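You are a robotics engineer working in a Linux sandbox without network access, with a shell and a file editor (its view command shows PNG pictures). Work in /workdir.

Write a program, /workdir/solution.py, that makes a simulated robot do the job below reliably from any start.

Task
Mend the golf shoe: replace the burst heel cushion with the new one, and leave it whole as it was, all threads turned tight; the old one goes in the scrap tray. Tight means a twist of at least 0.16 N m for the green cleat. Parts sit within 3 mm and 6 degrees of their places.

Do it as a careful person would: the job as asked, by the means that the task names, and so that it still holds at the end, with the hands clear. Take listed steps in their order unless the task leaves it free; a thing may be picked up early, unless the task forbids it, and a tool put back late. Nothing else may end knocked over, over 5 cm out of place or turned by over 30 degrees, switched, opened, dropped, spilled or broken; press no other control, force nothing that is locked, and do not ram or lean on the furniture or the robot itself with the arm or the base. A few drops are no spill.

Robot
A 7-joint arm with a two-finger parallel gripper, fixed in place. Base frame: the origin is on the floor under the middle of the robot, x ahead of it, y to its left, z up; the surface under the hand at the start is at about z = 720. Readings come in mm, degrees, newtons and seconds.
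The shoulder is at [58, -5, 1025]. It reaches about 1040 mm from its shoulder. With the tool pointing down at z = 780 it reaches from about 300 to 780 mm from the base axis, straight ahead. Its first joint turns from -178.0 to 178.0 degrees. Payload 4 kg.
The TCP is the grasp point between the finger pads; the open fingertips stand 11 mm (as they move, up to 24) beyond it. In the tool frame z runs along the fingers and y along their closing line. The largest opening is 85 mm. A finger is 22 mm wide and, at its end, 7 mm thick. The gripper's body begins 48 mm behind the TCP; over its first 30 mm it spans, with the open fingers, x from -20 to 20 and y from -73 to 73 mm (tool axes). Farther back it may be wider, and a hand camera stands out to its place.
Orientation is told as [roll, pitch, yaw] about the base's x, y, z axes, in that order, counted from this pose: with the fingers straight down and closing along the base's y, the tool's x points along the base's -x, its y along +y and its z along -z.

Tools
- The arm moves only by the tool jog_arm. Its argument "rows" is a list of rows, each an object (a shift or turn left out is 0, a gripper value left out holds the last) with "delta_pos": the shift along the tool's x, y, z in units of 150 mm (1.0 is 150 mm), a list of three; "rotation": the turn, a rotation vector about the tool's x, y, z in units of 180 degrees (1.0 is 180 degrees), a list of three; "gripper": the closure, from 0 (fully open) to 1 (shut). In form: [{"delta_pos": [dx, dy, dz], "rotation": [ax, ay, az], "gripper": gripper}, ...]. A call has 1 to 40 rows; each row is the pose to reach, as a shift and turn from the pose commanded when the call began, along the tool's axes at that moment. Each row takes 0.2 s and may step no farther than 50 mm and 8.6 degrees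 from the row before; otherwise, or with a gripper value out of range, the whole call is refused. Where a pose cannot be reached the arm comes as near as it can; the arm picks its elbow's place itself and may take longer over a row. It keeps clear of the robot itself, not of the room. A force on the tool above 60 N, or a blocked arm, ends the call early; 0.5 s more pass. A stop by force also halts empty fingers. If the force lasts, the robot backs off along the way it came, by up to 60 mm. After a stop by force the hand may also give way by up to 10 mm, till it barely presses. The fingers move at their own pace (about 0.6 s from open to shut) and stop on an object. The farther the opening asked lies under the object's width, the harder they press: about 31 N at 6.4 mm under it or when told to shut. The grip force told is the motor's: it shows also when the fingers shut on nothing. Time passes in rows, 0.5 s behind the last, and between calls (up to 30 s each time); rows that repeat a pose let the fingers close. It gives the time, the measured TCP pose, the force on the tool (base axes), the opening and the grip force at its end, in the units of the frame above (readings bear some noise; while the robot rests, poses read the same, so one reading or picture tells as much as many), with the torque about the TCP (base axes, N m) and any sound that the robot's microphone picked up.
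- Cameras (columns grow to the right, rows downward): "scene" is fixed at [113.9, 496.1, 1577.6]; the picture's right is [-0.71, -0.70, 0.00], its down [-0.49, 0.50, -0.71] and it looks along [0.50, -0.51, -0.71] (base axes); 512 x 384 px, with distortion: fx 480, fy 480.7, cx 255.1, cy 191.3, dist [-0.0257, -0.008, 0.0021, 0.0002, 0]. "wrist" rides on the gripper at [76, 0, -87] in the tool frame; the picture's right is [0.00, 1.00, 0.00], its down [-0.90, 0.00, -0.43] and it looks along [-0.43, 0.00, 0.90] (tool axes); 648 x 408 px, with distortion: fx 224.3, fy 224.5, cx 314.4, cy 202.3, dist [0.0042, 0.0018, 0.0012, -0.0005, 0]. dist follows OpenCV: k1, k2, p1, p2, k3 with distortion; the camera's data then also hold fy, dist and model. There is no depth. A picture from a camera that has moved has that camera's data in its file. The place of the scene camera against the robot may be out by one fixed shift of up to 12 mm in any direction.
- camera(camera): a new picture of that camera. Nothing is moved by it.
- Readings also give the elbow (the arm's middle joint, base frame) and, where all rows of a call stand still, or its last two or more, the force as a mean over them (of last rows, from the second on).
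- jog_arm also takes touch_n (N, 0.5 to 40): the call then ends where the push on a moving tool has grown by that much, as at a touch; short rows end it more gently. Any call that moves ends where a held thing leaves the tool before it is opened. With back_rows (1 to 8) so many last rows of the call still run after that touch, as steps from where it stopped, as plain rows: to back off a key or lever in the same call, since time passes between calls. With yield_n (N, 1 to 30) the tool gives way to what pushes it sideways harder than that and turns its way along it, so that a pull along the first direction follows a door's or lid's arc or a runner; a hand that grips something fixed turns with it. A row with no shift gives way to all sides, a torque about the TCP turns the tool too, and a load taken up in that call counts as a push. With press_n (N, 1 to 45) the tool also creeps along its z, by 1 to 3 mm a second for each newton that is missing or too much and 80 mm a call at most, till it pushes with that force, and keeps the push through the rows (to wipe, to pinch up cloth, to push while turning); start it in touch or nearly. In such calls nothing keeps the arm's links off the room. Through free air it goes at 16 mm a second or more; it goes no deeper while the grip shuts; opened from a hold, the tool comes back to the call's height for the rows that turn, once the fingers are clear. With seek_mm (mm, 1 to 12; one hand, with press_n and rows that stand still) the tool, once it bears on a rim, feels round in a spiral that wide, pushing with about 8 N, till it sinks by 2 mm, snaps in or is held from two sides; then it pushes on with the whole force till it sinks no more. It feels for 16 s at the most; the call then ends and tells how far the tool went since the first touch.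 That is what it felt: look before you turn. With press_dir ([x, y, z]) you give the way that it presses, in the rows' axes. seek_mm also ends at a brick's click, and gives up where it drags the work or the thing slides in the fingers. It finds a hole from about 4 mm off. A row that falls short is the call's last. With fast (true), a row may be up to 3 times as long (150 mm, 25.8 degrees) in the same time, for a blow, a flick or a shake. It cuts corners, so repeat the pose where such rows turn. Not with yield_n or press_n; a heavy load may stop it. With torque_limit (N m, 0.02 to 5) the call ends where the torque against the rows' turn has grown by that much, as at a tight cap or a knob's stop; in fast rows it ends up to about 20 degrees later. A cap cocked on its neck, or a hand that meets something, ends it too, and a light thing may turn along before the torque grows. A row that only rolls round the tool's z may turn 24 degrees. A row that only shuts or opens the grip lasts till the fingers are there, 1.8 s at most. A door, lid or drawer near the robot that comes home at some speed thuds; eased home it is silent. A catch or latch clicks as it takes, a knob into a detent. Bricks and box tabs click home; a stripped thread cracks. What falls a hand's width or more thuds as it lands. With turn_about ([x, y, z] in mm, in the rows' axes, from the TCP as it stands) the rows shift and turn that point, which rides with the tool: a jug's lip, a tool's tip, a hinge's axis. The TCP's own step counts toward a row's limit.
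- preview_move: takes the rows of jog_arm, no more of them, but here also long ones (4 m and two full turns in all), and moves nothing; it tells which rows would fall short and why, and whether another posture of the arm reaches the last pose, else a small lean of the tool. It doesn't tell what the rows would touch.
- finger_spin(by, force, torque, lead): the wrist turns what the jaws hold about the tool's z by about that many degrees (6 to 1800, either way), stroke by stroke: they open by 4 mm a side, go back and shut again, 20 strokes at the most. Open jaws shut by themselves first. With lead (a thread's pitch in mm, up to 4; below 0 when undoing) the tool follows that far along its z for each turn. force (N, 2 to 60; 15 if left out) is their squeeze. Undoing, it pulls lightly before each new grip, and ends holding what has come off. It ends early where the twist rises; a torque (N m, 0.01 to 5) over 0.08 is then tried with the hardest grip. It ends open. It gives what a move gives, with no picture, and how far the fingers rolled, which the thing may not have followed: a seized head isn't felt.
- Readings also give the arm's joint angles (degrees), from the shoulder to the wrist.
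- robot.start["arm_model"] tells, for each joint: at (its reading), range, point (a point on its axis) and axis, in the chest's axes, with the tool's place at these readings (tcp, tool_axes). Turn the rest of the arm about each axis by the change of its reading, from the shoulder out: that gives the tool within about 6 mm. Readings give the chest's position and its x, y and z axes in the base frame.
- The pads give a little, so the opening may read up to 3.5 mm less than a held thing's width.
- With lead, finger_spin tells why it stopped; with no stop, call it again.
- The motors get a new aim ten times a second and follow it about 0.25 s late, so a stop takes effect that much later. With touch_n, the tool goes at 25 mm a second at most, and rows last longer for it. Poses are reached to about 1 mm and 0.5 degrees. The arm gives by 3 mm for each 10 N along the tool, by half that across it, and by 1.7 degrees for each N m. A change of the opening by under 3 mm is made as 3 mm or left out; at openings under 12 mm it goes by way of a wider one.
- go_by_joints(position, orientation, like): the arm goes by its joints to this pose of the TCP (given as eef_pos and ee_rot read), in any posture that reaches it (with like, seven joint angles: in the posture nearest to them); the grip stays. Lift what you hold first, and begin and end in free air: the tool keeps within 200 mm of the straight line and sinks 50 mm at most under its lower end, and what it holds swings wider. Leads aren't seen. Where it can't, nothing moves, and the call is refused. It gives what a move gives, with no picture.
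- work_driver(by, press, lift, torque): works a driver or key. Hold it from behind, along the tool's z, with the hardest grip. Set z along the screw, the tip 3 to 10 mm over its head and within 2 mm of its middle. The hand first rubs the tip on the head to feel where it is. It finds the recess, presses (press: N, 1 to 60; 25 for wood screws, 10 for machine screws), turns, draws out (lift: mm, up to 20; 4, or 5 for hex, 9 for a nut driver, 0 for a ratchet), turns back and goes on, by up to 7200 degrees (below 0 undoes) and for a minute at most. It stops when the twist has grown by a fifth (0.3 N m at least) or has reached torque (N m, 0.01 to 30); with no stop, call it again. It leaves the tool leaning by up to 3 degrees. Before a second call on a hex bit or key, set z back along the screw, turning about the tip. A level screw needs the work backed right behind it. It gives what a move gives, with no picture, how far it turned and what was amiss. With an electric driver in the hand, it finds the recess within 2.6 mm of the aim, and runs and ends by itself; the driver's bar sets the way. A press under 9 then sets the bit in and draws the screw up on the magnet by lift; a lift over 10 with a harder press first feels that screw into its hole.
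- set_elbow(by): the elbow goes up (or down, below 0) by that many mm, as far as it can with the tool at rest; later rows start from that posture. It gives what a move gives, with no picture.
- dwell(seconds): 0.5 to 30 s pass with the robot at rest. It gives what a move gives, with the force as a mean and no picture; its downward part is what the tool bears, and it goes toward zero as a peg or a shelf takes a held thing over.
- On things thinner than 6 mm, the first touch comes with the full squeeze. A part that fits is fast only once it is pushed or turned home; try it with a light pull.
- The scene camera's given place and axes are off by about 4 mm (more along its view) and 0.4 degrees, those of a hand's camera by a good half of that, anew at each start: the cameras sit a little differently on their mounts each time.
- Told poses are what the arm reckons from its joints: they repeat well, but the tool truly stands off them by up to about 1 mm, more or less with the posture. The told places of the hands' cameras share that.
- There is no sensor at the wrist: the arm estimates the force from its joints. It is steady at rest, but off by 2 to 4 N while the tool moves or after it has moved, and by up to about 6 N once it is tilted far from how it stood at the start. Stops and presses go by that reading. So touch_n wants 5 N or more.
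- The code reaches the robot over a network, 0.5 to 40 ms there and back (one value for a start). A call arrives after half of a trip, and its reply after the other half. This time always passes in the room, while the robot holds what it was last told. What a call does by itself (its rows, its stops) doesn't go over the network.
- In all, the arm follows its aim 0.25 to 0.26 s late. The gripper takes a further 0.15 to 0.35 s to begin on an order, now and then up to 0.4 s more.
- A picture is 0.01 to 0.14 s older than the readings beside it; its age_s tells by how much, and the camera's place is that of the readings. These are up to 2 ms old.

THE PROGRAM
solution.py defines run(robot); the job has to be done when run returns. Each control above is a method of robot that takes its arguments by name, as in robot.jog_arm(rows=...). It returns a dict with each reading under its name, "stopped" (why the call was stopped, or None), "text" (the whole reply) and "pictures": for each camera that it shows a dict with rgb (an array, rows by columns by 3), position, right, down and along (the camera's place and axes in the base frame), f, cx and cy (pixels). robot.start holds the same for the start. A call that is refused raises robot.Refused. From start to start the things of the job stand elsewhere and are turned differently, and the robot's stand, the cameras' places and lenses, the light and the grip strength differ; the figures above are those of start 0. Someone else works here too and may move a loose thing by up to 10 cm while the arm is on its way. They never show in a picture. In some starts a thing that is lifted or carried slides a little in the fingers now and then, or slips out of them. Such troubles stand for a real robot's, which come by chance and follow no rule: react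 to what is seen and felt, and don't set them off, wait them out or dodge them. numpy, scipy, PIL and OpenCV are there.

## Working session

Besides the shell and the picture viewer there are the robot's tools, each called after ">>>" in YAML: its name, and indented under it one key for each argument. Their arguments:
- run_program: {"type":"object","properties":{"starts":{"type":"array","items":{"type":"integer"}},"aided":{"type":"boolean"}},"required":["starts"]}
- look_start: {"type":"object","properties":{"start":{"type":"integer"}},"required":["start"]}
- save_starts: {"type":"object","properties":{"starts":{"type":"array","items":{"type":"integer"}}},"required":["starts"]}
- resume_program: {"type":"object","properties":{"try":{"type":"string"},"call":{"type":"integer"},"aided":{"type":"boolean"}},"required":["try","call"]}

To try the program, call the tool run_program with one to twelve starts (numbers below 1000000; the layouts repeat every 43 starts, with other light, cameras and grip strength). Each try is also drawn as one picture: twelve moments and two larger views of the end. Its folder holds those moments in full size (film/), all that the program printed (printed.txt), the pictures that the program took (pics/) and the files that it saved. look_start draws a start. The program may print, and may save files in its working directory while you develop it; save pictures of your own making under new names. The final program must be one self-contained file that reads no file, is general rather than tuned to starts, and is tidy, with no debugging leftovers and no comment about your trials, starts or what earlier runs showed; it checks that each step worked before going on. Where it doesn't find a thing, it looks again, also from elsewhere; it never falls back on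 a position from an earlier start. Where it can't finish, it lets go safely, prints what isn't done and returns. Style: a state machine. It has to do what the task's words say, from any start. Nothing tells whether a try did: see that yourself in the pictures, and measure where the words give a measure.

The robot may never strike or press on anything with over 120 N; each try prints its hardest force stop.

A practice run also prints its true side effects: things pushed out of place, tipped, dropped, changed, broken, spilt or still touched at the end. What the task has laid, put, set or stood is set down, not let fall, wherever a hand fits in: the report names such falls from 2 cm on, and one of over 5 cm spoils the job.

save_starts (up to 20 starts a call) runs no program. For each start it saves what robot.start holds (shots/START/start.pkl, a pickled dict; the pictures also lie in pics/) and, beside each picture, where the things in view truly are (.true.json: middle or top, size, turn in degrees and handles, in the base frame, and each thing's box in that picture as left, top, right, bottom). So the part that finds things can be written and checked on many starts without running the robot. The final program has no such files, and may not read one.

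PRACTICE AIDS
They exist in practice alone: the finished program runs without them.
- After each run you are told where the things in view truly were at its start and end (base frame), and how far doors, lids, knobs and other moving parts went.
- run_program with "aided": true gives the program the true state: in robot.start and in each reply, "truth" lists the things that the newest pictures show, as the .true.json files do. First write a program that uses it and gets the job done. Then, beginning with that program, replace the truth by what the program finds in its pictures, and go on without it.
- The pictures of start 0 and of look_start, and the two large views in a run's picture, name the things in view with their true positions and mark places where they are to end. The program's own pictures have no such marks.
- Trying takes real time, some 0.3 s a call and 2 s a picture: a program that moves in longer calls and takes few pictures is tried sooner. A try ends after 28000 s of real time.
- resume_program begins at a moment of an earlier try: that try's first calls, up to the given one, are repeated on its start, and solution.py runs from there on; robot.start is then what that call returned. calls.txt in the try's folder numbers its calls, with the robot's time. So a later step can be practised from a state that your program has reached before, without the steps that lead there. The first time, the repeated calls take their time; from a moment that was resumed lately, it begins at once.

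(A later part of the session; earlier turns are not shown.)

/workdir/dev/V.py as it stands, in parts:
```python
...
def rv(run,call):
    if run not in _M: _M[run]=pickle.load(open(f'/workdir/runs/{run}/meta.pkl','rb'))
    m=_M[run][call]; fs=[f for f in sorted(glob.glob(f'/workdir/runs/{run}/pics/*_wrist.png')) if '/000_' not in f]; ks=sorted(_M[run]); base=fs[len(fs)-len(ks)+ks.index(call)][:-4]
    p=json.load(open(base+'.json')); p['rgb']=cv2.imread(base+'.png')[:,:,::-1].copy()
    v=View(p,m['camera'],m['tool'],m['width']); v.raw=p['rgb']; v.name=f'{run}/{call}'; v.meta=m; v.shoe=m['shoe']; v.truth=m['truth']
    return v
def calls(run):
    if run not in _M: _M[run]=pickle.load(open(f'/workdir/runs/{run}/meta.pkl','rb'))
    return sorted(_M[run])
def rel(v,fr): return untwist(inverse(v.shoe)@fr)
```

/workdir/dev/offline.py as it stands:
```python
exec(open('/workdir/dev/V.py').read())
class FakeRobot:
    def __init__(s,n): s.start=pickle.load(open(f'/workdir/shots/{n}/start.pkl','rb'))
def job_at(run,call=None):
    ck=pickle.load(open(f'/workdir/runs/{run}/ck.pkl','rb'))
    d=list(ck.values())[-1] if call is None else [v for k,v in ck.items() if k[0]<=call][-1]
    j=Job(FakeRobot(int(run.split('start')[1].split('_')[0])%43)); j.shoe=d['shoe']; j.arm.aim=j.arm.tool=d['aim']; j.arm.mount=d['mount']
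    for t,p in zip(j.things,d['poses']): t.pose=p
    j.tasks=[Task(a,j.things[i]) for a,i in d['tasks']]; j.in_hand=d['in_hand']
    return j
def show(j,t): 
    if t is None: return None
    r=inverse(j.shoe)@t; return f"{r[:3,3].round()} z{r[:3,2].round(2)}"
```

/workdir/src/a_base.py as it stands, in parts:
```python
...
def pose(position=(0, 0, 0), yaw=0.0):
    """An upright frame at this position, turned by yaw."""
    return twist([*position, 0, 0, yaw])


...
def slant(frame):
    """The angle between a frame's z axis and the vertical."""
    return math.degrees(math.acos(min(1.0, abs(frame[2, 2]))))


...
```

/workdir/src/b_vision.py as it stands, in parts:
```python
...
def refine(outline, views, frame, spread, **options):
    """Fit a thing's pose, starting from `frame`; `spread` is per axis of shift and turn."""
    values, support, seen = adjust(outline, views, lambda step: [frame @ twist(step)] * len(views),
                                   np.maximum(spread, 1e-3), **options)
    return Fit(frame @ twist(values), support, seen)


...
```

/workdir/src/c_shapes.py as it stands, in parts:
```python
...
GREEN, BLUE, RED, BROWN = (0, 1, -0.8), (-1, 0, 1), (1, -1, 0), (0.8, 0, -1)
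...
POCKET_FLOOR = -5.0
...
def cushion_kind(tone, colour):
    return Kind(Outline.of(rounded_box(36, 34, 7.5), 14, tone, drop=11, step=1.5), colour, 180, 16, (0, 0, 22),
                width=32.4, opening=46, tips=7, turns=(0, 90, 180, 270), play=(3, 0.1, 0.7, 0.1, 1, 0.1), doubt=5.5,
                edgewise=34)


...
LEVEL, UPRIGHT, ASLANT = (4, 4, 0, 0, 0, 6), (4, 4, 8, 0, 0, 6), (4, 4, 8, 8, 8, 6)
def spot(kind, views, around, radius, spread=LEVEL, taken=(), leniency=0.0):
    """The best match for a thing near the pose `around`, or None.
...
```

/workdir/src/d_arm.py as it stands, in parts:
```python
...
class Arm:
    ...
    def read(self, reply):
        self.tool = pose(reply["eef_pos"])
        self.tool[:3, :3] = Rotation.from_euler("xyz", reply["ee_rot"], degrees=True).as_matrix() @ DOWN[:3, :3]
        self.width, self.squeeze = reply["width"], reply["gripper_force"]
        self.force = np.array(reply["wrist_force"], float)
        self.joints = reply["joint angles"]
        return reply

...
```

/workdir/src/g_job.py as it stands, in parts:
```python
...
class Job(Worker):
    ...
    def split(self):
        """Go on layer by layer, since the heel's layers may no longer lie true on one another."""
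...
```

>>> run_program:
  starts: [26,31,5,28,12,1,16,20,3,7,10,14]
  aided: true

```text
start 26: the program ran to its end; ended at 873 s after 364 calls; force stops 0; side effects: none; picture: runs/024_start26/film.png
truly, at the start (base frame, mm): new cushion middle [412.0, -500.0, 738.0], turned -22.0 degrees; orange heel wedge middle [601.0, -366.0, 868.0], turned -135.0 degrees; grey shank plate middle [586.0, -382.0, 881.0], turned -135.0 degrees; black heel tread middle [601.0, -366.0, 882.0], turned -135.0 degrees; green cleat middle [504.0, -433.0, 882.0], turned -135.0 degrees; green cleat middle [531.0, -459.0, 882.0], turned -135.0 degrees; green cleat middle [487.0, -476.0, 882.0], turned -135.0 degrees; green cleat middle [622.0, -344.0, 892.0], turned -135.0 degrees; green cleat middle [578.0, -388.0, 892.0], turned -135.0 degrees; scrap tray top [784.0, -217.0, 734.0], turned -135.0 degrees
truly, at the end (base frame, mm): orange heel wedge middle [601.0, -367.0, 868.0], turned -135.0 degrees; grey shank plate middle [586.0, -382.0, 881.0], turned -135.0 degrees; black heel tread middle [601.0, -367.0, 882.0], turned -135.0 degrees; green cleat middle [504.0, -432.0, 882.0], turned -135.0 degrees; green cleat middle [531.0, -459.0, 882.0], turned -135.0 degrees; green cleat middle [487.0, -476.0, 882.0], turned -135.0 degrees; green cleat middle [622.0, -344.0, 892.0], turned -133.0 degrees; green cleat middle [578.0, -388.0, 892.0], turned -174.0 degrees; burst heel cushion middle [787.0, -218.0, 742.0], turned -45.0 degrees; scrap tray top [784.0, -218.0, 734.0], turned -135.0 degrees; golf shoe middle [554.0, -411.0, 813.0], turned -135.0 degrees; golf shoe board middle [529.0, -387.0, 725.0], turned -135.0 degrees; scrap tray middle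 [784.0, -218.0, 742.0], turned -135.0 degrees; leaflet middle [541.0, -768.0, 853.0], turned -133.0 degrees
The shoe is mended, and the burst cushion lies in the scrap tray.
find_shoe uns par DROP recover loc app par | uns par | loc app par | app scrap check_scrap | loc app par app ins | app ins | app ins DROP recover loc app par recover loc app ins scr | app ins scr | scr | scr | check_scrap | inspect | real 2054

start 31: the program ran to its end; ended at 1285 s after 518 calls; force stops 0; side effects: none; picture: runs/024_start31/film.png
truly, at the start (base frame, mm): new cushion middle [691.0, -475.0, 738.0], turned 113.0 degrees; orange heel wedge middle [684.0, -184.0, 868.0], turned -90.0 degrees; grey shank plate middle [684.0, -206.0, 881.0], turned -90.0 degrees; black heel tread middle [684.0, -184.0, 882.0], turned -90.0 degrees; green cleat middle [662.0, -300.0, 882.0], turned -90.0 degrees; green cleat middle [700.0, -300.0, 882.0], turned -90.0 degrees; green cleat middle [681.0, -342.0, 882.0], turned -90.0 degrees; green cleat middle [683.0, -154.0, 892.0], turned -90.0 degrees; green cleat middle [683.0, -216.0, 892.0], turned -90.0 degrees; scrap tray top [708.0, 50.0, 734.0], turned -90.0 degrees
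truly, at the end (base frame, mm): orange heel wedge middle [684.0, -185.0, 868.0], turned -90.0 degrees; grey shank plate middle [684.0, -207.0, 881.0], turned -90.0 degrees; black heel tread middle [684.0, -185.0, 882.0], turned -90.0 degrees; green cleat middle [662.0, -300.0, 882.0], turned -90.0 degrees; green cleat middle [700.0, -300.0, 882.0], turned -90.0 degrees; green cleat middle [681.0, -342.0, 882.0], turned -90.0 degrees; green cleat middle [683.0, -154.0, 892.0], turned -76.0 degrees; green cleat middle [683.0, -216.0, 892.0], turned -129.0 degrees; burst heel cushion middle [708.0, 49.0, 742.0], turned 90.0 degrees; scrap tray top [708.0, 50.0, 734.0], turned -90.0 degrees; golf shoe middle [683.0, -249.0, 813.0], turned -90.0 degrees; golf shoe board middle [648.0, -250.0, 725.0], turned -90.0 degrees; scrap tray middle [708.0, 50.0, 742.0], turned -90.0 degrees; leaflet middle [931.0, -550.0, 853.0], turned -88.0 degrees
The shoe is mended, and the burst cushion lies in the scrap tray.
find_shoe uns par | uns par | loc app par | app scrap DROP recover loc app scrap check_scrap | loc app loc app par app ins | app par app ins | app ins scr | app ins DROP recover loc app par app ins scr loc app uns par app turn_over loc app ins scr | scr | scr | check_scrap | inspect | real 2741

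start 5: the program ran to its end; ended at 486 s after 189 calls; force stops 0; side effects: none; picture: runs/024_start5/film.png
truly, at the start (base frame, mm): new cushion middle [554.0, -215.0, 738.0], turned 7.0 degrees; orange heel wedge middle [634.0, 16.0, 868.0], turned -90.0 degrees; grey shank plate middle [634.0, -6.0, 881.0], turned -90.0 degrees; black heel tread middle [634.0, 16.0, 882.0], turned -90.0 degrees; green cleat middle [612.0, -100.0, 882.0], turned -90.0 degrees; green cleat middle [650.0, -100.0, 882.0], turned -90.0 degrees; green cleat middle [631.0, -142.0, 882.0], turned -90.0 degrees; green cleat middle [633.0, 46.0, 892.0], turned -90.0 degrees; green cleat middle [633.0, -16.0, 892.0], turned -90.0 degrees; scrap tray top [658.0, 250.0, 734.0], turned -90.0 degrees; golf shoe middle [633.0, -49.0, 813.0], turned -90.0 degrees
truly, at the end (base frame, mm): new cushion middle [554.0, -215.0, 738.0], turned 7.0 degrees; orange heel wedge middle [537.0, 19.0, 752.0], turned -112.0 degrees; grey shank plate middle [533.0, -31.0, 739.0], turned -98.0 degrees; black heel tread middle [517.0, -9.0, 743.0], turned -90.0 degrees; green cleat middle [612.0, -100.0, 882.0], turned -90.0 degrees; green cleat middle [650.0, -100.0, 882.0], turned -90.0 degrees; green cleat middle [631.0, -142.0, 882.0], turned -90.0 degrees; green cleat middle [503.0, 67.0, 736.0], turned -45.0 degrees; green cleat middle [494.0, 8.0, 736.0], turned -32.0 degrees; burst heel cushion middle [633.0, 15.0, 864.0], turned -90.0 degrees; scrap tray top [658.0, 250.0, 734.0], turned -90.0 degrees; golf shoe middle [633.0, -49.0, 813.0], turned -90.0 degrees; golf shoe board middle [598.0, -50.0, 725.0], turned -90.0 degrees; scrap tray middle [658.0, 250.0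, 742.0], turned -90.0 degrees; leaflet middle [886.0, -353.0, 853.0], turned -91.0 degrees
Stopped: the heel tread is not to be found.
Not done: set aside the heel tread.
Not done: set aside the shank plate.
Not done: set aside the heel wedge.
Not done: scrap the burst cushion.
Not done: fit the new cushion.
Not done: fit the heel wedge.
Not done: fit the shank plate.
Not done: fit the heel tread.
Not done: fit the front heel cleat.
Not done: fit the rear heel cleat.
Not done: tighten the front heel cleat.
Not done: tighten the rear heel cleat.
Not done: look in the tray for the burst cushion.
Not done: look over the heel's three layers.
find_shoe uns par | uns par | loc app par DROP recover loc split loc topple loc topple loc topple real 1073

start 28: the program ran to its end; ended at 641 s after 312 calls; force stops 0; side effects: none; picture: runs/024_start28/film.png
truly, at the start (base frame, mm): new cushion middle [653.0, -9.0, 738.0], turned -178.0 degrees; orange heel wedge middle [634.0, 216.0, 868.0], turned -90.0 degrees; grey shank plate middle [634.0, 194.0, 881.0], turned -90.0 degrees; black heel tread middle [634.0, 216.0, 882.0], turned -90.0 degrees; green cleat middle [612.0, 100.0, 882.0], turned -90.0 degrees; green cleat middle [650.0, 100.0, 882.0], turned -90.0 degrees; green cleat middle [631.0, 58.0, 882.0], turned -90.0 degrees; green cleat middle [633.0, 246.0, 892.0], turned -90.0 degrees; green cleat middle [633.0, 184.0, 892.0], turned -90.0 degrees; scrap tray top [658.0, 450.0, 734.0], turned -90.0 degrees
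truly, at the end (base frame, mm): new cushion middle [634.0, 214.0, 864.0], turned 90.0 degrees; orange heel wedge middle [557.0, 162.0, 753.0], turned -119.0 degrees; grey shank plate middle [526.0, 132.0, 736.0], turned -75.0 degrees; black heel tread middle [521.0, 156.0, 734.0], turned -77.0 degrees; green cleat middle [612.0, 100.0, 882.0], turned -90.0 degrees; green cleat middle [650.0, 100.0, 882.0], turned -90.0 degrees; green cleat middle [631.0, 58.0, 882.0], turned -90.0 degrees; green cleat middle [503.0, 267.0, 736.0], turned -46.0 degrees; green cleat middle [499.0, 216.0, 736.0], turned -48.0 degrees; burst heel cushion middle [660.0, 451.0, 742.0], turned -15.0 degrees; scrap tray top [658.0, 450.0, 734.0], turned -90.0 degrees; golf shoe middle [633.0, 151.0, 813.0], turned -90.0 degrees; golf shoe board middle [598.0, 150.0, 725.0], turned -90.0 degrees; leaflet middle [872.0, -152.0, 853.0], turned -88.0 degrees; scrap tray middle [658.0, 450.0, 742.0], turned -90.0 degrees
Stopped: the heel tread is not to be found.
Not done: set aside the heel tread.
Not done: set aside the shank plate.
Not done: set aside the heel wedge.
Not done: fit the heel wedge.
Not done: fit the shank plate.
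Not done: fit the heel tread.
Not done: fit the front heel cleat.
Not done: fit the rear heel cleat.
Not done: tighten the front heel cleat.
Not done: tighten the rear heel cleat.
Not done: look in the tray for the burst cushion.
Not done: look over the heel's three layers.
find_shoe uns par | uns par | loc app par | app scrap check_scrap | loc app par app ins | app ins DROP recover loc split loc topple loc topple loc topple real 1371

start 12: the program ran to its end; ended at 1025 s after 519 calls; force stops 0; side effects: none; picture: runs/024_start12/film.png
truly, at the start (base frame, mm): new cushion middle [582.0, -325.0, 738.0], turned 177.0 degrees; orange heel wedge middle [634.0, -84.0, 868.0], turned -90.0 degrees; grey shank plate middle [634.0, -106.0, 881.0], turned -90.0 degrees; black heel tread middle [634.0, -84.0, 882.0], turned -90.0 degrees; green cleat middle [612.0, -200.0, 882.0], turned -90.0 degrees; green cleat middle [650.0, -200.0, 882.0], turned -90.0 degrees; green cleat middle [631.0, -242.0, 882.0], turned -90.0 degrees; green cleat middle [633.0, -54.0, 892.0], turned -90.0 degrees; green cleat middle [633.0, -116.0, 892.0], turned -90.0 degrees; scrap tray top [658.0, 150.0, 734.0], turned -90.0 degrees; golf shoe middle [633.0, -149.0, 813.0], turned -90.0 degrees
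truly, at the end (base frame, mm): orange heel wedge middle [635.0, -85.0, 868.0], turned -90.0 degrees; grey shank plate middle [634.0, -105.0, 881.0], turned -90.0 degrees; black heel tread middle [634.0, -85.0, 882.0], turned -91.0 degrees; green cleat middle [612.0, -200.0, 882.0], turned -90.0 degrees; green cleat middle [650.0, -200.0, 882.0], turned -90.0 degrees; green cleat middle [631.0, -242.0, 882.0], turned -90.0 degrees; green cleat middle [633.0, -54.0, 892.0], turned -89.0 degrees; green cleat middle [633.0, -116.0, 892.0], turned -174.0 degrees; burst heel cushion middle [658.0, 151.0, 742.0], turned -90.0 degrees; scrap tray top [658.0, 150.0, 734.0], turned -90.0 degrees; golf shoe middle [633.0, -149.0, 813.0], turned -90.0 degrees; golf shoe board middle [598.0, -150.0, 725.0], turned -90.0 degrees; scrap tray middle [658.0, 150.0, 742.0], turned -90.0 degrees; leaflet middle [878.0, -448.0, 853.0], turned -90.0 degrees
The shoe is mended, and the burst cushion lies in the scrap tray.
find_shoe uns par | uns par | loc app par | app scrap check_scrap | loc app loc app ins | app ins DROP recover loc app drag loc split loc app par app | loc app par app | loc app | app ins | app ins | app ins | app app ins DROP recover loc app ins scr | app loc app ins scr | scr | scr | check_scrap | inspect | real 2256

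start 1: the program ran to its end; ended at 338 s after 108 calls; force stops 1, the hardest at 75 N; side effects: golf tread is still touched; picture: runs/024_start1/film.png
truly, at the start (base frame, mm): new cushion middle [609.0, -248.0, 738.0], turned 176.0 degrees; orange heel wedge middle [634.0, 16.0, 868.0], turned -90.0 degrees; grey shank plate middle [634.0, -6.0, 881.0], turned -90.0 degrees; black heel tread middle [634.0, 16.0, 882.0], turned -90.0 degrees; green cleat middle [612.0, -100.0, 882.0], turned -90.0 degrees; green cleat middle [650.0, -100.0, 882.0], turned -90.0 degrees; green cleat middle [631.0, -142.0, 882.0], turned -90.0 degrees; green cleat middle [633.0, 46.0, 892.0], turned -90.0 degrees; green cleat middle [633.0, -16.0, 892.0], turned -90.0 degrees; scrap tray top [658.0, 250.0, 734.0], turned -90.0 degrees
truly, at the end (base frame, mm): new cushion middle [609.0, -248.0, 738.0], turned 176.0 degrees; orange heel wedge middle [501.0, -53.0, 737.0], turned -101.0 degrees; grey shank plate middle [496.0, -74.0, 750.0], turned -101.0 degrees; black heel tread middle [501.0, -53.0, 751.0], turned -101.0 degrees; green cleat middle [612.0, -100.0, 882.0], turned -90.0 degrees; green cleat middle [650.0, -100.0, 882.0], turned -90.0 degrees; green cleat middle [631.0, -142.0, 882.0], turned -90.0 degrees; green cleat middle [505.0, 65.0, 736.0], turned -45.0 degrees; green cleat middle [481.0, 27.0, 736.0], turned -64.0 degrees; burst heel cushion middle [633.0, 15.0, 864.0], turned -90.0 degrees; scrap tray top [658.0, 250.0, 734.0], turned -90.0 degrees; golf shoe board middle [598.0, -50.0, 725.0], turned -90.0 degrees; golf shoe middle [633.0, -49.0, 813.0], turned -90.0 degrees; scrap tray middle [658.0, 250.0, 742.0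], turned -90.0 degrees; leaflet middle [865.0, -339.0, 853.0], turned -91.0 degrees
Stopped: no headway in the state 'back_off'.
Not done: set aside the heel's three layers.
Not done: scrap the burst cushion.
Not done: fit the new cushion.
Not done: fit the heel's three layers.
Not done: fit the front heel cleat.
Not done: fit the rear heel cleat.
Not done: tighten the front heel cleat.
Not done: tighten the rear heel cleat.
Not done: look in the tray for the burst cushion.
Not done: look over the heel's three layers.
find_shoe uns par | uns par | loc app par DROP recover loc app drag back_off back_off back_off back_off back_off back_off back_off back_off back_off back_off back_off back_off back_off back_off real 954

start 16: the program ran to its end; ended at 942 s after 429 calls; force stops 0; side effects: none; picture: runs/024_start16/film.png
truly, at the start (base frame, mm): new cushion middle [575.0, -242.0, 738.0], turned -122.0 degrees; orange heel wedge middle [634.0, 16.0, 868.0], turned -90.0 degrees; grey shank plate middle [634.0, -6.0, 881.0], turned -90.0 degrees; black heel tread middle [634.0, 16.0, 882.0], turned -90.0 degrees; green cleat middle [612.0, -100.0, 882.0], turned -90.0 degrees; green cleat middle [650.0, -100.0, 882.0], turned -90.0 degrees; green cleat middle [631.0, -142.0, 882.0], turned -90.0 degrees; green cleat middle [633.0, 46.0, 892.0], turned -90.0 degrees; green cleat middle [633.0, -16.0, 892.0], turned -90.0 degrees; scrap tray top [658.0, 250.0, 734.0], turned -90.0 degrees; golf shoe middle [633.0, -49.0, 813.0], turned -90.0 degrees
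truly, at the end (base frame, mm): orange heel wedge middle [634.0, 16.0, 868.0], turned -90.0 degrees; grey shank plate middle [634.0, -6.0, 881.0], turned -90.0 degrees; black heel tread middle [634.0, 16.0, 882.0], turned -90.0 degrees; green cleat middle [612.0, -100.0, 882.0], turned -90.0 degrees; green cleat middle [650.0, -100.0, 882.0], turned -90.0 degrees; green cleat middle [631.0, -142.0, 882.0], turned -90.0 degrees; green cleat middle [633.0, 46.0, 892.0], turned -84.0 degrees; green cleat middle [633.0, -16.0, 892.0], turned -75.0 degrees; burst heel cushion middle [657.0, 250.0, 742.0], turned -90.0 degrees; scrap tray top [658.0, 250.0, 734.0], turned -90.0 degrees; golf shoe middle [633.0, -49.0, 813.0], turned -90.0 degrees; golf shoe board middle [598.0, -50.0, 725.0], turned -90.0 degrees; scrap tray middle [658.0, 250.0, 742.0], turned -90.0 degrees; leaflet middle [868.0, -345.0, 853.0], turned -92.0 degrees
The shoe is mended, and the burst cushion lies in the scrap tray.
find_shoe uns par | uns par DROP recover loc app loc app par | loc app par | app scrap DROP recover loc app scrap check_scrap | loc app par app ins | app ins | app ins scr | app ins ins par app ins scr | scr | scr | check_scrap | inspect | real 2222

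start 20: the program ran to its end; ended at 1208 s after 471 calls; force stops 0; side effects: none; picture: runs/024_start20/film.png
truly, at the start (base frame, mm): new cushion middle [637.0, -353.0, 738.0], turned -176.0 degrees; orange heel wedge middle [634.0, -84.0, 868.0], turned -90.0 degrees; grey shank plate middle [634.0, -106.0, 881.0], turned -90.0 degrees; black heel tread middle [634.0, -84.0, 882.0], turned -90.0 degrees; green cleat middle [612.0, -200.0, 882.0], turned -90.0 degrees; green cleat middle [650.0, -200.0, 882.0], turned -90.0 degrees; green cleat middle [631.0, -242.0, 882.0], turned -90.0 degrees; green cleat middle [633.0, -54.0, 892.0], turned -90.0 degrees; green cleat middle [633.0, -116.0, 892.0], turned -90.0 degrees; scrap tray top [658.0, 150.0, 734.0], turned -90.0 degrees
truly, at the end (base frame, mm): orange heel wedge middle [634.0, -85.0, 868.0], turned -90.0 degrees; grey shank plate middle [634.0, -107.0, 881.0], turned -90.0 degrees; black heel tread middle [634.0, -85.0, 882.0], turned -90.0 degrees; green cleat middle [612.0, -200.0, 882.0], turned -90.0 degrees; green cleat middle [650.0, -200.0, 882.0], turned -90.0 degrees; green cleat middle [631.0, -242.0, 882.0], turned -90.0 degrees; green cleat middle [633.0, -54.0, 892.0], turned -93.0 degrees; green cleat middle [633.0, -116.0, 892.0], turned 179.0 degrees; burst heel cushion middle [658.0, 150.0, 742.0], turned -90.0 degrees; scrap tray top [658.0, 150.0, 734.0], turned -90.0 degrees; golf shoe middle [633.0, -149.0, 813.0], turned -90.0 degrees; golf shoe board middle [598.0, -150.0, 725.0], turned -90.0 degrees; scrap tray middle [658.0, 150.0, 742.0], turned -90.0 degrees; leaflet middle [877.0, -451.0, 853.0], turned -92.0 degrees
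The shoe is mended, and the burst cushion lies in the scrap tray.
find_shoe uns par | uns par | loc app par | app scrap DROP recover loc app scrap check_scrap | loc app ins | app ins | app ins DROP recover loc app par app ins scr loc app uns par app turn_over loc app ins scr | app ins scr | scr | scr | check_scrap | inspect | real 2766

start 3: the program ran to its end; ended at 924 s after 541 calls; force stops 0; side effects: none; picture: runs/024_start3/film.png
truly, at the start (base frame, mm): new cushion middle [669.0, -320.0, 738.0], turned 36.0 degrees; orange heel wedge middle [634.0, -84.0, 868.0], turned -90.0 degrees; grey shank plate middle [634.0, -106.0, 881.0], turned -90.0 degrees; black heel tread middle [634.0, -84.0, 882.0], turned -90.0 degrees; green cleat middle [612.0, -200.0, 882.0], turned -90.0 degrees; green cleat middle [650.0, -200.0, 882.0], turned -90.0 degrees; green cleat middle [631.0, -242.0, 882.0], turned -90.0 degrees; green cleat middle [633.0, -54.0, 892.0], turned -90.0 degrees; green cleat middle [633.0, -116.0, 892.0], turned -90.0 degrees; scrap tray top [658.0, 150.0, 734.0], turned -90.0 degrees
truly, at the end (base frame, mm): orange heel wedge middle [635.0, -85.0, 868.0], turned -90.0 degrees; grey shank plate middle [635.0, -106.0, 881.0], turned -90.0 degrees; black heel tread middle [635.0, -85.0, 882.0], turned -90.0 degrees; green cleat middle [612.0, -200.0, 882.0], turned -90.0 degrees; green cleat middle [650.0, -200.0, 882.0], turned -90.0 degrees; green cleat middle [631.0, -242.0, 882.0], turned -90.0 degrees; green cleat middle [503.0, -31.0, 736.0], turned 128.0 degrees; green cleat middle [624.0, -143.0, 752.0], turned -153.0 degrees; burst heel cushion middle [658.0, 151.0, 742.0], turned -90.0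 degrees; scrap tray top [658.0, 150.0, 734.0], turned -90.0 degrees; golf shoe middle [633.0, -149.0, 813.0], turned -90.0 degrees; golf shoe board middle [598.0, -150.0, 725.0], turned -90.0 degrees; scrap tray middle [658.0, 150.0, 742.0], turned -90.0 degrees; leaflet middle [881.0, -439.0, 853.0], turned -90.0 degrees
Stopped: the front heel cleat is not to be found.
Not done: fit the front heel cleat.
Not done: fit the rear heel cleat.
Not done: tighten the front heel cleat.
Not done: tighten the rear heel cleat.
Not done: look in the tray for the burst cushion.
Not done: look over the heel's three layers.
find_shoe uns par DROP recover loc topple drag loc app par | uns par DROP recover loc topple loc app par | loc app par | app scrap check_scrap | loc app par app ins | app ins | app ins DROP recover loc topple loc topple loc topple real 1784

start 7: the program ran to its end; ended at 827 s after 338 calls; force stops 0; side effects: none; picture: runs/024_start7/film.png
truly, at the start (base frame, mm): new cushion middle [664.0, -17.0, 738.0], turned -145.0 degrees; orange heel wedge middle [634.0, 216.0, 868.0], turned -90.0 degrees; grey shank plate middle [634.0, 194.0, 881.0], turned -90.0 degrees; black heel tread middle [634.0, 216.0, 882.0], turned -90.0 degrees; green cleat middle [612.0, 100.0, 882.0], turned -90.0 degrees; green cleat middle [650.0, 100.0, 882.0], turned -90.0 degrees; green cleat middle [631.0, 58.0, 882.0], turned -90.0 degrees; green cleat middle [633.0, 246.0, 892.0], turned -90.0 degrees; green cleat middle [633.0, 184.0, 892.0], turned -90.0 degrees; scrap tray top [658.0, 450.0, 734.0], turned -90.0 degrees; golf shoe middle [633.0, 151.0, 813.0], turned -90.0 degrees
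truly, at the end (base frame, mm): orange heel wedge middle [634.0, 215.0, 868.0], turned -90.0 degrees; grey shank plate middle [634.0, 193.0, 881.0], turned -90.0 degrees; black heel tread middle [634.0, 215.0, 882.0], turned -90.0 degrees; green cleat middle [612.0, 100.0, 882.0], turned -90.0 degrees; green cleat middle [650.0, 100.0, 882.0], turned -90.0 degrees; green cleat middle [631.0, 58.0, 882.0], turned -90.0 degrees; green cleat middle [633.0, 246.0, 892.0], turned -86.0 degrees; green cleat middle [633.0, 184.0, 892.0], turned -79.0 degrees; burst heel cushion middle [661.0, 451.0, 742.0], turned -15.0 degrees; scrap tray top [658.0, 450.0, 734.0], turned -90.0 degrees; golf shoe middle [633.0, 151.0, 813.0], turned -90.0 degrees; golf shoe board middle [598.0, 150.0, 725.0], turned -90.0 degrees; scrap tray middle [658.0, 450.0, 742.0], turned -90.0 degrees; leaflet middle [889.0, -143.0, 853.0], turned -90.0 degrees
The shoe is mended, and the burst cushion lies in the scrap tray.
find_shoe uns par | uns par | loc app par | app scrap check_scrap | loc app par DROP recover loc app par app ins | app ins | app ins scr | app ins DROP recover loc app ins scr | scr | scr | check_scrap | inspect | real 1905

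start 10: the program ran to its end; ended at 796 s after 326 calls; force stops 0; side effects: none; picture: runs/024_start10/film.png
truly, at the start (base frame, mm): new cushion middle [664.0, -374.0, 738.0], turned -148.0 degrees; orange heel wedge middle [634.0, -84.0, 868.0], turned -90.0 degrees; grey shank plate middle [634.0, -106.0, 881.0], turned -90.0 degrees; black heel tread middle [634.0, -84.0, 882.0], turned -90.0 degrees; green cleat middle [612.0, -200.0, 882.0], turned -90.0 degrees; green cleat middle [650.0, -200.0, 882.0], turned -90.0 degrees; green cleat middle [631.0, -242.0, 882.0], turned -90.0 degrees; green cleat middle [633.0, -54.0, 892.0], turned -90.0 degrees; green cleat middle [633.0, -116.0, 892.0], turned -90.0 degrees; scrap tray top [658.0, 150.0, 734.0], turned -90.0 degrees; golf shoe middle [633.0, -149.0, 813.0], turned -90.0 degrees
truly, at the end (base frame, mm): orange heel wedge middle [635.0, -85.0, 868.0], turned -90.0 degrees; grey shank plate middle [635.0, -106.0, 881.0], turned -90.0 degrees; black heel tread middle [635.0, -85.0, 882.0], turned -90.0 degrees; green cleat middle [612.0, -200.0, 882.0], turned -90.0 degrees; green cleat middle [650.0, -200.0, 882.0], turned -90.0 degrees; green cleat middle [631.0, -242.0, 882.0], turned -90.0 degrees; green cleat middle [633.0, -54.0, 892.0], turned -32.0 degrees; green cleat middle [633.0, -116.0, 892.0], turned -129.0 degrees; burst heel cushion middle [660.0, 150.0, 742.0], turned 88.0 degrees; scrap tray top [658.0, 150.0, 734.0], turned -90.0 degrees; golf shoe middle [633.0, -149.0, 813.0], turned -90.0 degrees; golf shoe board middle [598.0, -150.0, 725.0], turned -90.0 degrees; scrap tray middle [658.0, 150.0, 742.0], turned -90.0 degrees; leaflet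 middle [877.0, -416.0, 853.0], turned -87.0 degrees
The shoe is mended, and the burst cushion lies in the scrap tray.
find_shoe uns par DROP recover loc app par | uns par | loc app par | app scrap DROP recover loc app scrap check_scrap | loc app app ins | app ins | app ins scr | app ins scr | scr | scr | check_scrap | inspect | real 1926

start 14: the program ran to its end; ended at 1341 s after 586 calls; force stops 0; side effects: golf burst was dropped, not set down; picture: runs/024_start14/film.png
truly, at the start (base frame, mm): new cushion middle [704.0, -121.0, 738.0], turned -58.0 degrees; orange heel wedge middle [634.0, 116.0, 868.0], turned -90.0 degrees; grey shank plate middle [634.0, 94.0, 881.0], turned -90.0 degrees; black heel tread middle [634.0, 116.0, 882.0], turned -90.0 degrees; green cleat middle [612.0, 0.0, 882.0], turned -90.0 degrees; green cleat middle [650.0, 0.0, 882.0], turned -90.0 degrees; green cleat middle [631.0, -42.0, 882.0], turned -90.0 degrees; green cleat middle [633.0, 146.0, 892.0], turned -90.0 degrees; green cleat middle [633.0, 84.0, 892.0], turned -90.0 degrees; scrap tray top [658.0, 350.0, 734.0], turned -90.0 degrees
truly, at the end (base frame, mm): new cushion middle [704.0, -121.0, 738.0], turned -58.0 degrees; green cleat middle [612.0, 0.0, 882.0], turned -90.0 degrees; green cleat middle [650.0, 0.0, 882.0], turned -90.0 degrees; green cleat middle [631.0, -42.0, 882.0], turned -90.0 degrees; green cleat middle [503.0, 167.0, 736.0], turned -45.0 degrees; green cleat middle [503.0, 107.0, 736.0], turned -45.0 degrees; burst heel cushion middle [609.0, 419.0, 742.0], turned -93.0 degrees; scrap tray top [634.0, 394.0, 734.0], turned -91.0 degrees
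Stopped: no headway in the state 'locate'.
Not done: scrap the burst cushion.
Not done: fit the new cushion.
Not done: fit the heel's three layers.
Not done: fit the front heel cleat.
Not done: fit the rear heel cleat.
Not done: tighten the front heel cleat.
Not done: tighten the rear heel cleat.
Not done: look in the tray for the burst cushion.
Not done: look over the heel's three layers.
find_shoe uns par | uns par | loc app par | app scrap DROP recover loc app loc app drag loc topple loc topple loc topple loc topple loc topple loc topple loc app drag loc app drag loc app drag loc app drag loc app loc app topple real 2342
```

```bash
cd /workdir; awk '/STAGED DROP/{c++} c==1' runs/024_start1/log.txt | grep -v -E "^ +T (golf shoe|scrap tray|green cleat \[1|new|burst)|picture" | sed 's/  */ /g' | cut -c1-330 | sed -n 20,64p
```

```text
 spot r260 n1 A [ 116.96 -37.36 -135.67 -14.99 3.08 176.26] sup 0.60 seen 1.00
83 301s jog 3 [ 595.7 -178.6 974.7] [ 0. 0. 90.] F [-1.2 0.6 1.5] w 85.2 0.0 q37 22 -62 
 spot r25 n2 A None
85 302s jog 2 [ 613. -251.5 975.4] [ 0.1 -0.1 90. ] F [-0.5 1.7 -0.2] w 85.2 0.1 q37 21 -57 
 spot r260 n1 A [ 66.69 -94.4 -123.97 -1.94 -3.07 -1.4 ] sup 0.95 seen 1.00
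87 305s jog 4 [ 539.2 -129.5 974.9] [ 0. 0. 90.] F [-0.3 0.9 -1.2] w 85.2 0.1 q37 22 -65 
 spot r25 n2 A [ 61.86 -95.54 -128.95 0.5 -1.67 -2.94] sup 0.71 seen 1.00
== approach the heel's three layers (call 88, real 751)
== drag the heel's three layers (call 88, real 751)
 T orange heel wedge [ 60.5 -95.4 -123. ] -94.0 0
 T grey shank plate [ 81.5 -97.4 -110. ] -94.0 0
 T black heel tread [ 60.5 -95.4 -109. ] -94.0 0
 T green cleat [ -50.4 -128.6 -124. ] -45.0 0
 T green cleat [ 8.6 -130.5 -124. ] -46.0 0
89 310s jog 20 [543.9 -55. 965.7] [ 0.3 39.8 177.1] F [-1.2 0.3 -0.9] w 0.0 29.4 q37 -17 -5 
90 312s jog 7 [544. -54.9 812.2] [ 0.1 39.7 176.9] F [-1.3 2.4 -0.1] w 0.0 29.6 q37 -2 1 
91 315s jog 19 {'touch_n': 6.0} [543.9 -54.7 780.6] [ -0.3 40. 176.7] F [-1.2 0.5 2.5] w 0.0 29.4 q37 -1 1 stopped in row 14: TOUCH
92 319s jog 16 {'press_n': 7, 'press_dir': [-0.6427876096865394, 0.004010980997430925, 0.766033942371292]} [500.9 -68. 779.9] [ -3.2 42.9 165.3] F [-3.5 1.7 5.1] w 0.0 29.8 q37 -1 -3 stopped in row 16: the force on the tool passed its limit at 75 N (the readings are from after the stop); the commanded pose is now the measured on
93 320s jog 2 [501. -68. 779.9] [ -3.3 42.9 165.3] F [-3.6 1.6 4.7] w 0.0 29.4 q37 -1 -3 out of reach, approached as far as the arm can: row 1 (row 1: joint 4 at its end (1 is at the shoulder); short by 12.0 mm and 0.0 degrees) stops so far: 1, the hardest at 75 N
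== back_off the heel's three layers (call 93, real 808)
94 321s jog 6 [501. -68. 779.9] [ -3.3 42.9 165.3] F [-3.6 1.6 4.7] w 0.0 29.8 q37 -1 -3 out of reach, approached as far as the arm can: row 1 (row 1: joint 4 at its end (1 is at the shoulder); short by 31.0 mm and 0.0 degrees) stops so far: 1, the hardest at 75 N
== back_off the heel's three layers (call 94, real 817)
95 322s jog 6 [501. -68. 779.9] [ -3.3 42.9 165.3] F [-3.6 1.7 4.7] w 0.0 29.8 q37 -1 -3 out of reach, approached as far as the arm can: row 1 (row 1: joint 4 at its end (1 is at the shoulder); short by 31.0 mm and 0.0 degrees) stops so far: 1, the hardest at 75 N
== back_off the heel's three layers (call 95, real 827)
96 324s jog 6 [501. -68. 779.9] [ -3.3 42.9 165.3] F [-3.5 1.6 4.6] w 0.0 29.4 q37 -1 -3 out of reach, approached as far as the arm can: row 1 (row 1: joint 4 at its end (1 is at the shoulder); short by 31.0 mm and 0.0 degrees) stops so far: 1, the hardest at 75 N
== back_off the heel's three layers (call 96, real 838)
97 325s jog 6 [501. -68. 779.9] [ -3.3 42.9 165.3] F [-3.5 1.7 4.7] w 0.0 29.3 q37 -1 -3 out of reach, approached as far as the arm can: row 1 (row 1: joint 4 at its end (1 is at the shoulder); short by 31.0 mm and 0.0 degrees) stops so far: 1, the hardest at 75 N
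== back_off the heel's three layers (call 97, real 850)
98 326s jog 6 [501. -68. 779.9] [ -3.3 42.9 165.3] F [-3.4 1.7 4.7] w 0.0 29.4 q37 -1 -3 out of reach, approached as far as the arm can: row 1 (row 1: joint 4 at its end (1 is at the shoulder); short by 31.0 mm and 0.0 degrees) stops so far: 1, the hardest at 75 N
== back_off the heel's three layers (call 98, real 860)
99 327s jog 6 [501. -68. 779.9] [ -3.3 42.9 165.3] F [-3.4 1.6 4.7] w 0.0 30.1 q37 -1 -3 out of reach, approached as far as the arm can: row 1 (row 1: joint 4 at its end (1 is at the shoulder); short by 31.0 mm and 0.0 degrees) stops so far: 1, the hardest at 75 N
== back_off the heel's three layers (call 99, real 870)
100 328s jog 6 [501. -68. 779.9] [ -3.3 42.9 165.3] F [-3.4 1.6 4.5] w 0.0 29.1 q37 -1 -3 out of reach, approached as far as the arm can: row 1 (row 1: joint 4 at its end (1 is at the shoulder); short by 31.0 mm and 0.0 degrees) stops so far: 1, the hardest at 75 N
== back_off the heel's three layers (call 100, real 878)
101 330s jog 6 [501. -68. 779.9] [ -3.3 42.9 165.3] F [-3.4 1.6 4.7] w 0.0 29.2 q37 -1 -3 out of reach, approached as far as the arm can: row 1 (row 1: joint 4 at its end (1 is at the shoulder); short by 31.0 mm and 0.0 degrees) stops so far: 1, the hardest at 75 N
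== back_off the heel's three layers (call 101, real 887)
102 331s jog 6 [501. -68. 779.9] [ -3.3 42.9 165.3] F [-3.4 1.6 4.6] w 0.0 29.6 q37 -1 -3 out of reach, approached as far as the arm can: row 1 (row 1: joint 4 at its end (1 is at the shoulder); short by 31.0 mm and 0.0 degrees) stops so far: 1, the hardest at 75 N
== back_off the heel's three layers (call 102, real 896)
103 332s jog 6 [501. -68. 779.9] [ -3.3 42.9 165.3] F [-3.4 1.5 4.6] w 0.0 29.7 q37 -1 -3 out of reach, approached as far as the arm can: row 1 (row 1: joint 4 at its end (1 is at the shoulder); short by 31.0 mm and 0.0 degrees) stops so far: 1, the hardest at 75 N
== back_off the heel's three layers (call 103, real 905)
104 333s jog 6 [501. -68. 779.9] [ -3.3 42.9 165.3] F [-3.4 1.6 4.6] w 0.0 29.2 q37 -1 -3 out of reach, approached as far as the arm can: row 1 (row 1: joint 4 at its end (1 is at the shoulder); short by 31.0 mm and 0.0 degrees) stops so far: 1, the hardest at 75 N
== back_off the heel's three layers (call 104, real 915)
105 335s jog 6 [501. -68.1 779.9] [ -3.3 42.9 165.3] F [-3.4 1.6 4.6] w 0.0 29.5 q37 -1 -3 out of reach, approached as far as the arm can: row 1 (row 1: joint 4 at its end (1 is at the shoulder); short by 31.0 mm and 0.0 degrees) stops so far: 1, the hardest at 75 N
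== back_off the heel's three layers (call 105, real 925)
106 336s jog 6 [501. -68.1 779.9] [ -3.3 42.9 165.3] F [-3.4 1.6 4.6] w 0.0 29.5 q37 -1 -3 out of reach, approached as far as the arm can: row 1 (row 1: joint 4 at its end (1 is at the shoulder); short by 31.0 mm and 0.0 degrees) stops so far: 1, the hardest at 75 N
```

```bash
cd /workdir && awk '/STAGED DROP/{c++} c==1' runs/024_start14/log.txt | grep -v -E "^ +T (golf shoe|green cleat|new|orange|grey|black)|picture" | sed 's/  */ /g' | cut -c1-200 | sed -n 1,62p
```

```text
STAGED DROP ['scrap', 'burst', 'z60'] [-235.73 24.64 60. ]
97 321s jog 7 [656.9 351.1 804.1] [ 0.2 0.2 90.2] F [0.6 0.4 1.1] w 56.3 0.1 q37 19 -114 heard: thud
== recover the burst cushion (call 97, real 828)
98 322s jog 1 [657. 351.1 804. ] [ 0.2 0.2 90.2] F [0.7 0.4 1.2] w 46.4 0.0 q37 19 -114 
99 323s jog 3 [656.9 351.1 848.5] [ 0.2 0.2 90.2] F [ 0.5 0.1 -0.8] w 46.4 0.1 q37 19 -115 
== locate the burst cushion (call 99, real 830)
 T burst heel cushion [-247.3 11.8 -118.3] -90.0 0
 T scrap tray [-234.3 25.8 -118.3] -90.0 0
100 325s jog 4 [656.7 350.8 965.2] [-1.2 -0.8 90.3] F [-0.4 1.3 2.6] w 46.0 0.0 q37 19 -117 
101 328s jog 7 [633.3 66.3 964.5] [ 0. 0. 90.1] F [-0.6 1.3 -0.1] w 85.1 0.2 q37 20 -88 
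102 329s jog 1 [632.5 65.3 964.7] [ 0. 0. 90.1] F [0.5 1. 0.4] w 85.1 0.0 q37 20 -88 
 watch_shoe True [632.56 115.58 860.25] -89.91
 spot r110 n1 A [-47.88 16.07 40.65 8.74 -0.8 179.45] sup 0.66 seen 1.00
== approach the burst cushion (call 103, real 840)
104 332s jog 3 [648.5 163.4 976. ] [ 0. 0.2 90.1] F [ 0.7 0.6 -0.5] w 46.4 0.2 q37 20 -98 
105 334s jog 2 [ 612.9 128.2 1001.5] [-0.1 -0.1 89.7] F [-0.4 0.4 1.8] w 46.4 0.2 q37 20 -95 
107 334s jog 2 [648.6 164.1 976.2] [ 0.1 0.1 89.7] F [ 0.7 -0.1 1.9] w 46.4 0.0 q37 20 -98 
 spot r25 n2 U None
 spot r25 n2 A None
== locate the burst cushion (call 108, real 847)
 T burst heel cushion [-247.4 11.8 -118.3] -90.0 0
 T scrap tray [-234.4 25.8 -118.3] -90.0 0
109 336s jog 1 [648.2 156. 975.2] [ 0. -0.1 90.2] F [0.1 1.6 0.8] w 46.4 0.0 q37 19 -97 
 spot r260 n1 A [-254.08 10.8 -130.01 -24.88 -4.46 176.83] sup 0.65 seen 1.00
111 340s jog 6 [585.6 388.5 976.4] [ 0. 0. 90.2] F [ 1.1 -1.1 1.4] w 46.4 0.1 q37 19 -121 
 spot r25 n2 A [-245.55 11.3 -120.99 -28.81 -4.68 175.85] sup 0.75 seen 1.00
== approach the burst cushion (call 112, real 856)
== drag the burst cushion (call 112, real 856)
 T burst heel cushion [-247.4 11.8 -118.3] -90.0 0
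 T scrap tray [-234.4 25.8 -118.3] -90.0 0
113 343s jog 2 [646. 355.4 964.5] [ 0. 0. 87.9] F [0.1 0.9 1. ] w 0.0 22.9 q37 18 -121 
114 345s jog 6 [646.2 356.2 828.5] [ 0.1 -0.1 87.9] F [0.4 0.5 1.9] w 0.0 22.1 q37 18 -117 
115 349s jog 19 {'touch_n': 6.0} [646.7 355.8 774. ] [ 0. -0.1 87.8] F [0.4 0.8 2.1] w 0.0 24.4 q37 17 -116 
116 353s jog 16 {'press_n': 7, 'press_dir': [0.0005817763801567689, -1.2331399026493e-07, 0.9999998307680973]} [623.3 402.6 773.7] [-0.4 0.1 87.5] F [ 2. -3.1 8.8] w 0.0 24.6 q37 18 -122 
117 354s jog 2 [620.7 404.6 794.8] [-0.1 -0.1 87.7] F [ 0.3 -0.4 0.8] w 0.0 22.7 q37 18 -122 
== locate the burst cushion (call 117, real 889)
 T burst heel cushion [-280.4 -3.1 -118.3] -93.0 0
 T scrap tray [-246.4 17.8 -118.3] -91.0 0
118 356s jog 5 [621.2 406.2 964.3] [-1.5 -0.8 87.7] F [1.3 0. 1.2] w 0.0 22.5 q37 18 -125 
119 358s jog 8 [632.2 66.4 965.4] [ 0.3 -0.2 90.2] F [0.1 1.5 1.7] w 85.1 0.0 q37 18 -88 
120 360s jog 1 [632.5 66.1 966.3] [ 0.4 0. 90.1] F [ 1. 0.3 -0.1] w 85.1 0.1 q37 18 -88 
 watch_shoe True [632.51 115.83 860.25] -89.92
122 364s jog 7 [623.4 341.9 975.2] [ 0. 0.4 90.1] F [ 0.7 -0.5 0.8] w 85.1 0.1 q37 18 -116 
 spot r260 n1 A [-276.97 -5.51 -107.02 15.4 9.39 -94.78] sup 0.60 seen 1.00
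124 367s jog 2 [569.1 408.9 975.3] [-0.2 0.3 90.1] F [0.9 0.6 1.3] w 85.1 0.2 q37 18 -124 
 spot r25 n2 A None
126 370s jog 13 [ 611.3 -151.9 973.9] [-0.2 -0.4 89.9] F [0.5 0.2 0.8] w 85.1 0.0 q37 20 -66 
 spot r260 n1 A None
128 375s jog 5 [542.6 48.2 973.9] [ 0. 0. 89.8] F [-1.4 -0.4 1.6] w 85.1 0.1 q37 20 -87 
 spot r260 n1 A None
130 378s jog 6 [602. 308.3 974.2] [ 0. 0.3 89.8] F [0.8 0. 1.1] w 85.1 0.0 q37 18 -114 
 spot r260 n1 A [-284.11 -9.82 -120.67 0.86 -4.01 176.2 ] sup 0.59 seen 1.00
132 381s jog 3 [564.1 414.1 974.7] [-0.1 0.2 90.1] F [ 0.1 -0.5 0.6] w 85.1 0.0 q37 17 -124 
 spot r25 n2 A None
134 385s jog 9 [632.3 50.3 975. ] [-0.1 -0.1 90.2] F [0.8 0.2 1.4] w 85.1 0.0 q37 18 -87 
 spot r260 n1 A None
136 389s jog 8 [ 593.7 -291.3 974.4] [-0.1 -0.1 90.2] F [ 0.8 -0.9 0.2] w 85.1 0.1 q37 19 -54 
 spot r260 n1 A None
138 394s jog 9 [403.7 47.8 974.6] [-0.1 -0.1 90.1] F [0.8 0.2 0.7] w 85.1 0.0 q37 14 -94 
 spot r260 n1 A None
140 399s jog 7 [715.9 47.4 975.1] [-0.1 -0.1 90.2] F [-0.1 1.2 0.2] w 85.1 0.1 q37 14 -90 
 spot r260 n1 A None
```

```bash
cd /workdir && cat > dev/w4.py <<'E'
exec(open('/workdir/dev/offline.py').read())
pairs=[]
for d in sorted(glob.glob('/workdir/runs/02[124]_start*')):
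    run=d.split('/')[-1]; L=open(d+'/log.txt').read().split('\n')
    idx=[i for i,l in enumerate(L) if l.startswith('== approach the burst')]
    if not idx: continue
    pics=[int(l.split()[0]) for l in L[idx[0]:idx[0]+12] if l.endswith(' picture')][:2]
    tr=[i for i,l in enumerate(L) if l.startswith('== check_scrap')]
    tp=[int(l.split()[0]) for l in L[tr[0]:tr[0]+12] if l.endswith(' picture')][:1] if tr else []
    pairs.append((run,[rv(run,c) for c in pics],[rv(run,c) for c in tp]))
for tone in (BROWN,(0.4,0.6,-1),(0.2,0.8,-1),(0,1,-1)):
    K=cushion_kind(tone,is_brown); R=[];T=[]
    for run,vs,tv in pairs:
        home=vs[0].shoe@pose((0,0,POCKET_FLOOR)); s=refine(K.outline,vs,home,LEVEL); s2=refine(K.outline,vs[1:],s.pose,LEVEL)
        R.append([*rel(vs[0],s2.pose)[[0,1,5]],s.support])
        if tv:
            f=spot(K,tv,tv[0].shoe@pose((-235,25,-131)),60,ASLANT)
            T.append([*rel(tv[0],f.pose)[:3],slant(f.pose),f.support] if f else [np.nan]*5)
    R=np.array(R);T=np.array(T)
    print(tone,'pocket mean',R.mean(0),'sd',R.std(0),'min sup',np.sort(R[:,3])[:3],'| tray found',np.isfinite(T[:,0]).sum(),len(T),np.nanmean(T,0),np.nanstd(T,0))
E
python3 dev/w4.py
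```

```text
(0.8, 0, -1) pocket mean [ 0.16 -0.09  0.24  0.87] sd [0.29 0.24 0.16 0.05] min sup [0.73 0.75 0.75] | tray found 26 30 [-237.96   24.93 -131.05    3.82    0.85] [1.54 1.11 3.73 3.13 0.13]
(0.4, 0.6, -1) pocket mean [ 0.25 -0.12  0.29  0.65] sd [0.37 0.25 0.27 0.1 ] min sup [0.47 0.52 0.54] | tray found 30 30 [-239.36   26.01 -137.66   12.53    1.  ] [1.67 2.34 3.18 7.4  0.01]
(0.2, 0.8, -1) pocket mean [ 0.29 -0.12  0.29  0.63] sd [0.37 0.25 0.31 0.1 ] min sup [0.47 0.5  0.51] | tray found 30 30 [-239.14   25.79 -136.33   12.31    1.  ] [1.73 2.08 3.58 6.73 0.  ]
(0, 1, -1) pocket mean [ 0.33 -0.13  0.28  0.61] sd [0.37 0.25 0.35 0.09] min sup [0.47 0.48 0.49] | tray found 30 30 [-239.02   25.81 -135.52   11.55    1.  ] [1.53 2.3  3.   5.44 0.  ]
```

```bash
cd /workdir && sed -i 's/^for tone in .*/for tone in ((0.7,0.1,-1),(0.7,0.2,-1),(0.65,0.3,-1),(0.8,0.2,-1.2)):/' dev/w4.py && cat >> dev/w4.py <<'E'
vs=[rv('024_start14',c) for c in (110,112)]
print([c for c in calls('024_start14') if 100<c<125])
for tone in (BROWN,(0.7,0.1,-1),(0.7,0.2,-1),(0.65,0.3,-1)):
    K=cushion_kind(tone,is_brown)
    for sp in (UPRIGHT,ASLANT):
        f=spot(K,vs,vs[0].shoe@pose((-240,20,-131)),25,sp); print(tone,f and (rel(vs[0],f.pose),f.support))
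E
python3 dev/w4.py
```

```text
(0.7, 0.1, -1) pocket mean [ 0.17 -0.09  0.24  0.87] sd [0.29 0.24 0.16 0.05] min sup [0.73 0.74 0.76] | tray found 30 30 [-237.92   25.54 -130.85    5.59    0.89] [1.84 1.86 3.12 4.5  0.12]
(0.7, 0.2, -1) pocket mean [ 0.15 -0.1   0.26  0.84] sd [0.31 0.24 0.18 0.08] min sup [0.6  0.62 0.7 ] | tray found 30 30 [-239.2    25.94 -136.58   10.37    0.96] [1.6  2.4  3.14 7.95 0.05]
(0.65, 0.3, -1) pocket mean [ 0.16 -0.11  0.28  0.79] sd [0.33 0.24 0.18 0.1 ] min sup [0.53 0.55 0.59] | tray found 30 30 [-239.64   26.11 -137.9    12.22    0.98] [1.7  2.53 3.19 7.95 0.03]
(0.8, 0.2, -1.2) pocket mean [ 0.16 -0.09  0.24  0.87] sd [0.29 0.24 0.17 0.05] min sup [0.72 0.73 0.78] | tray found 30 30 [-238.31   25.62 -133.26    9.21    0.96] [1.42 2.19 3.16 7.48 0.05]
[103, 106, 108, 110, 112, 121, 123]
(0.8, 0, -1) (array([-248.36,   11.51, -126.12,    0.  ,   -0.  ,    0.44]), 0.723404255319149)
(0.8, 0, -1) (array([-245.7 ,   11.27, -121.5 ,    2.21,  -15.84,   -1.3 ]), 0.7287234042553191)
(0.7, 0.1, -1) (array([-248.38,   11.47, -126.16,    0.  ,   -0.  ,    0.46]), 0.8138297872340425)
(0.7, 0.1, -1) (array([-245.8 ,   11.22, -121.9 ,    2.03,  -15.31,   -1.32]), 0.7978723404255319)
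(0.7, 0.2, -1) (array([-248.29,   11.39, -126.5 ,    0.  ,   -0.  ,    0.67]), 0.6968085106382979)
(0.7, 0.2, -1) (array([-245.35,   11.36, -120.24,    0.92,  -22.26,   -1.37]), 0.8138297872340425)
(0.65, 0.3, -1) (array([-248.33,   11.04, -126.69,    0.  ,    0.  ,    1.05]), 0.6063829787234043)
(0.65, 0.3, -1) (array([-245.91,   11.28, -120.96,    0.55,  -22.34,   -1.43]), 0.75)
```

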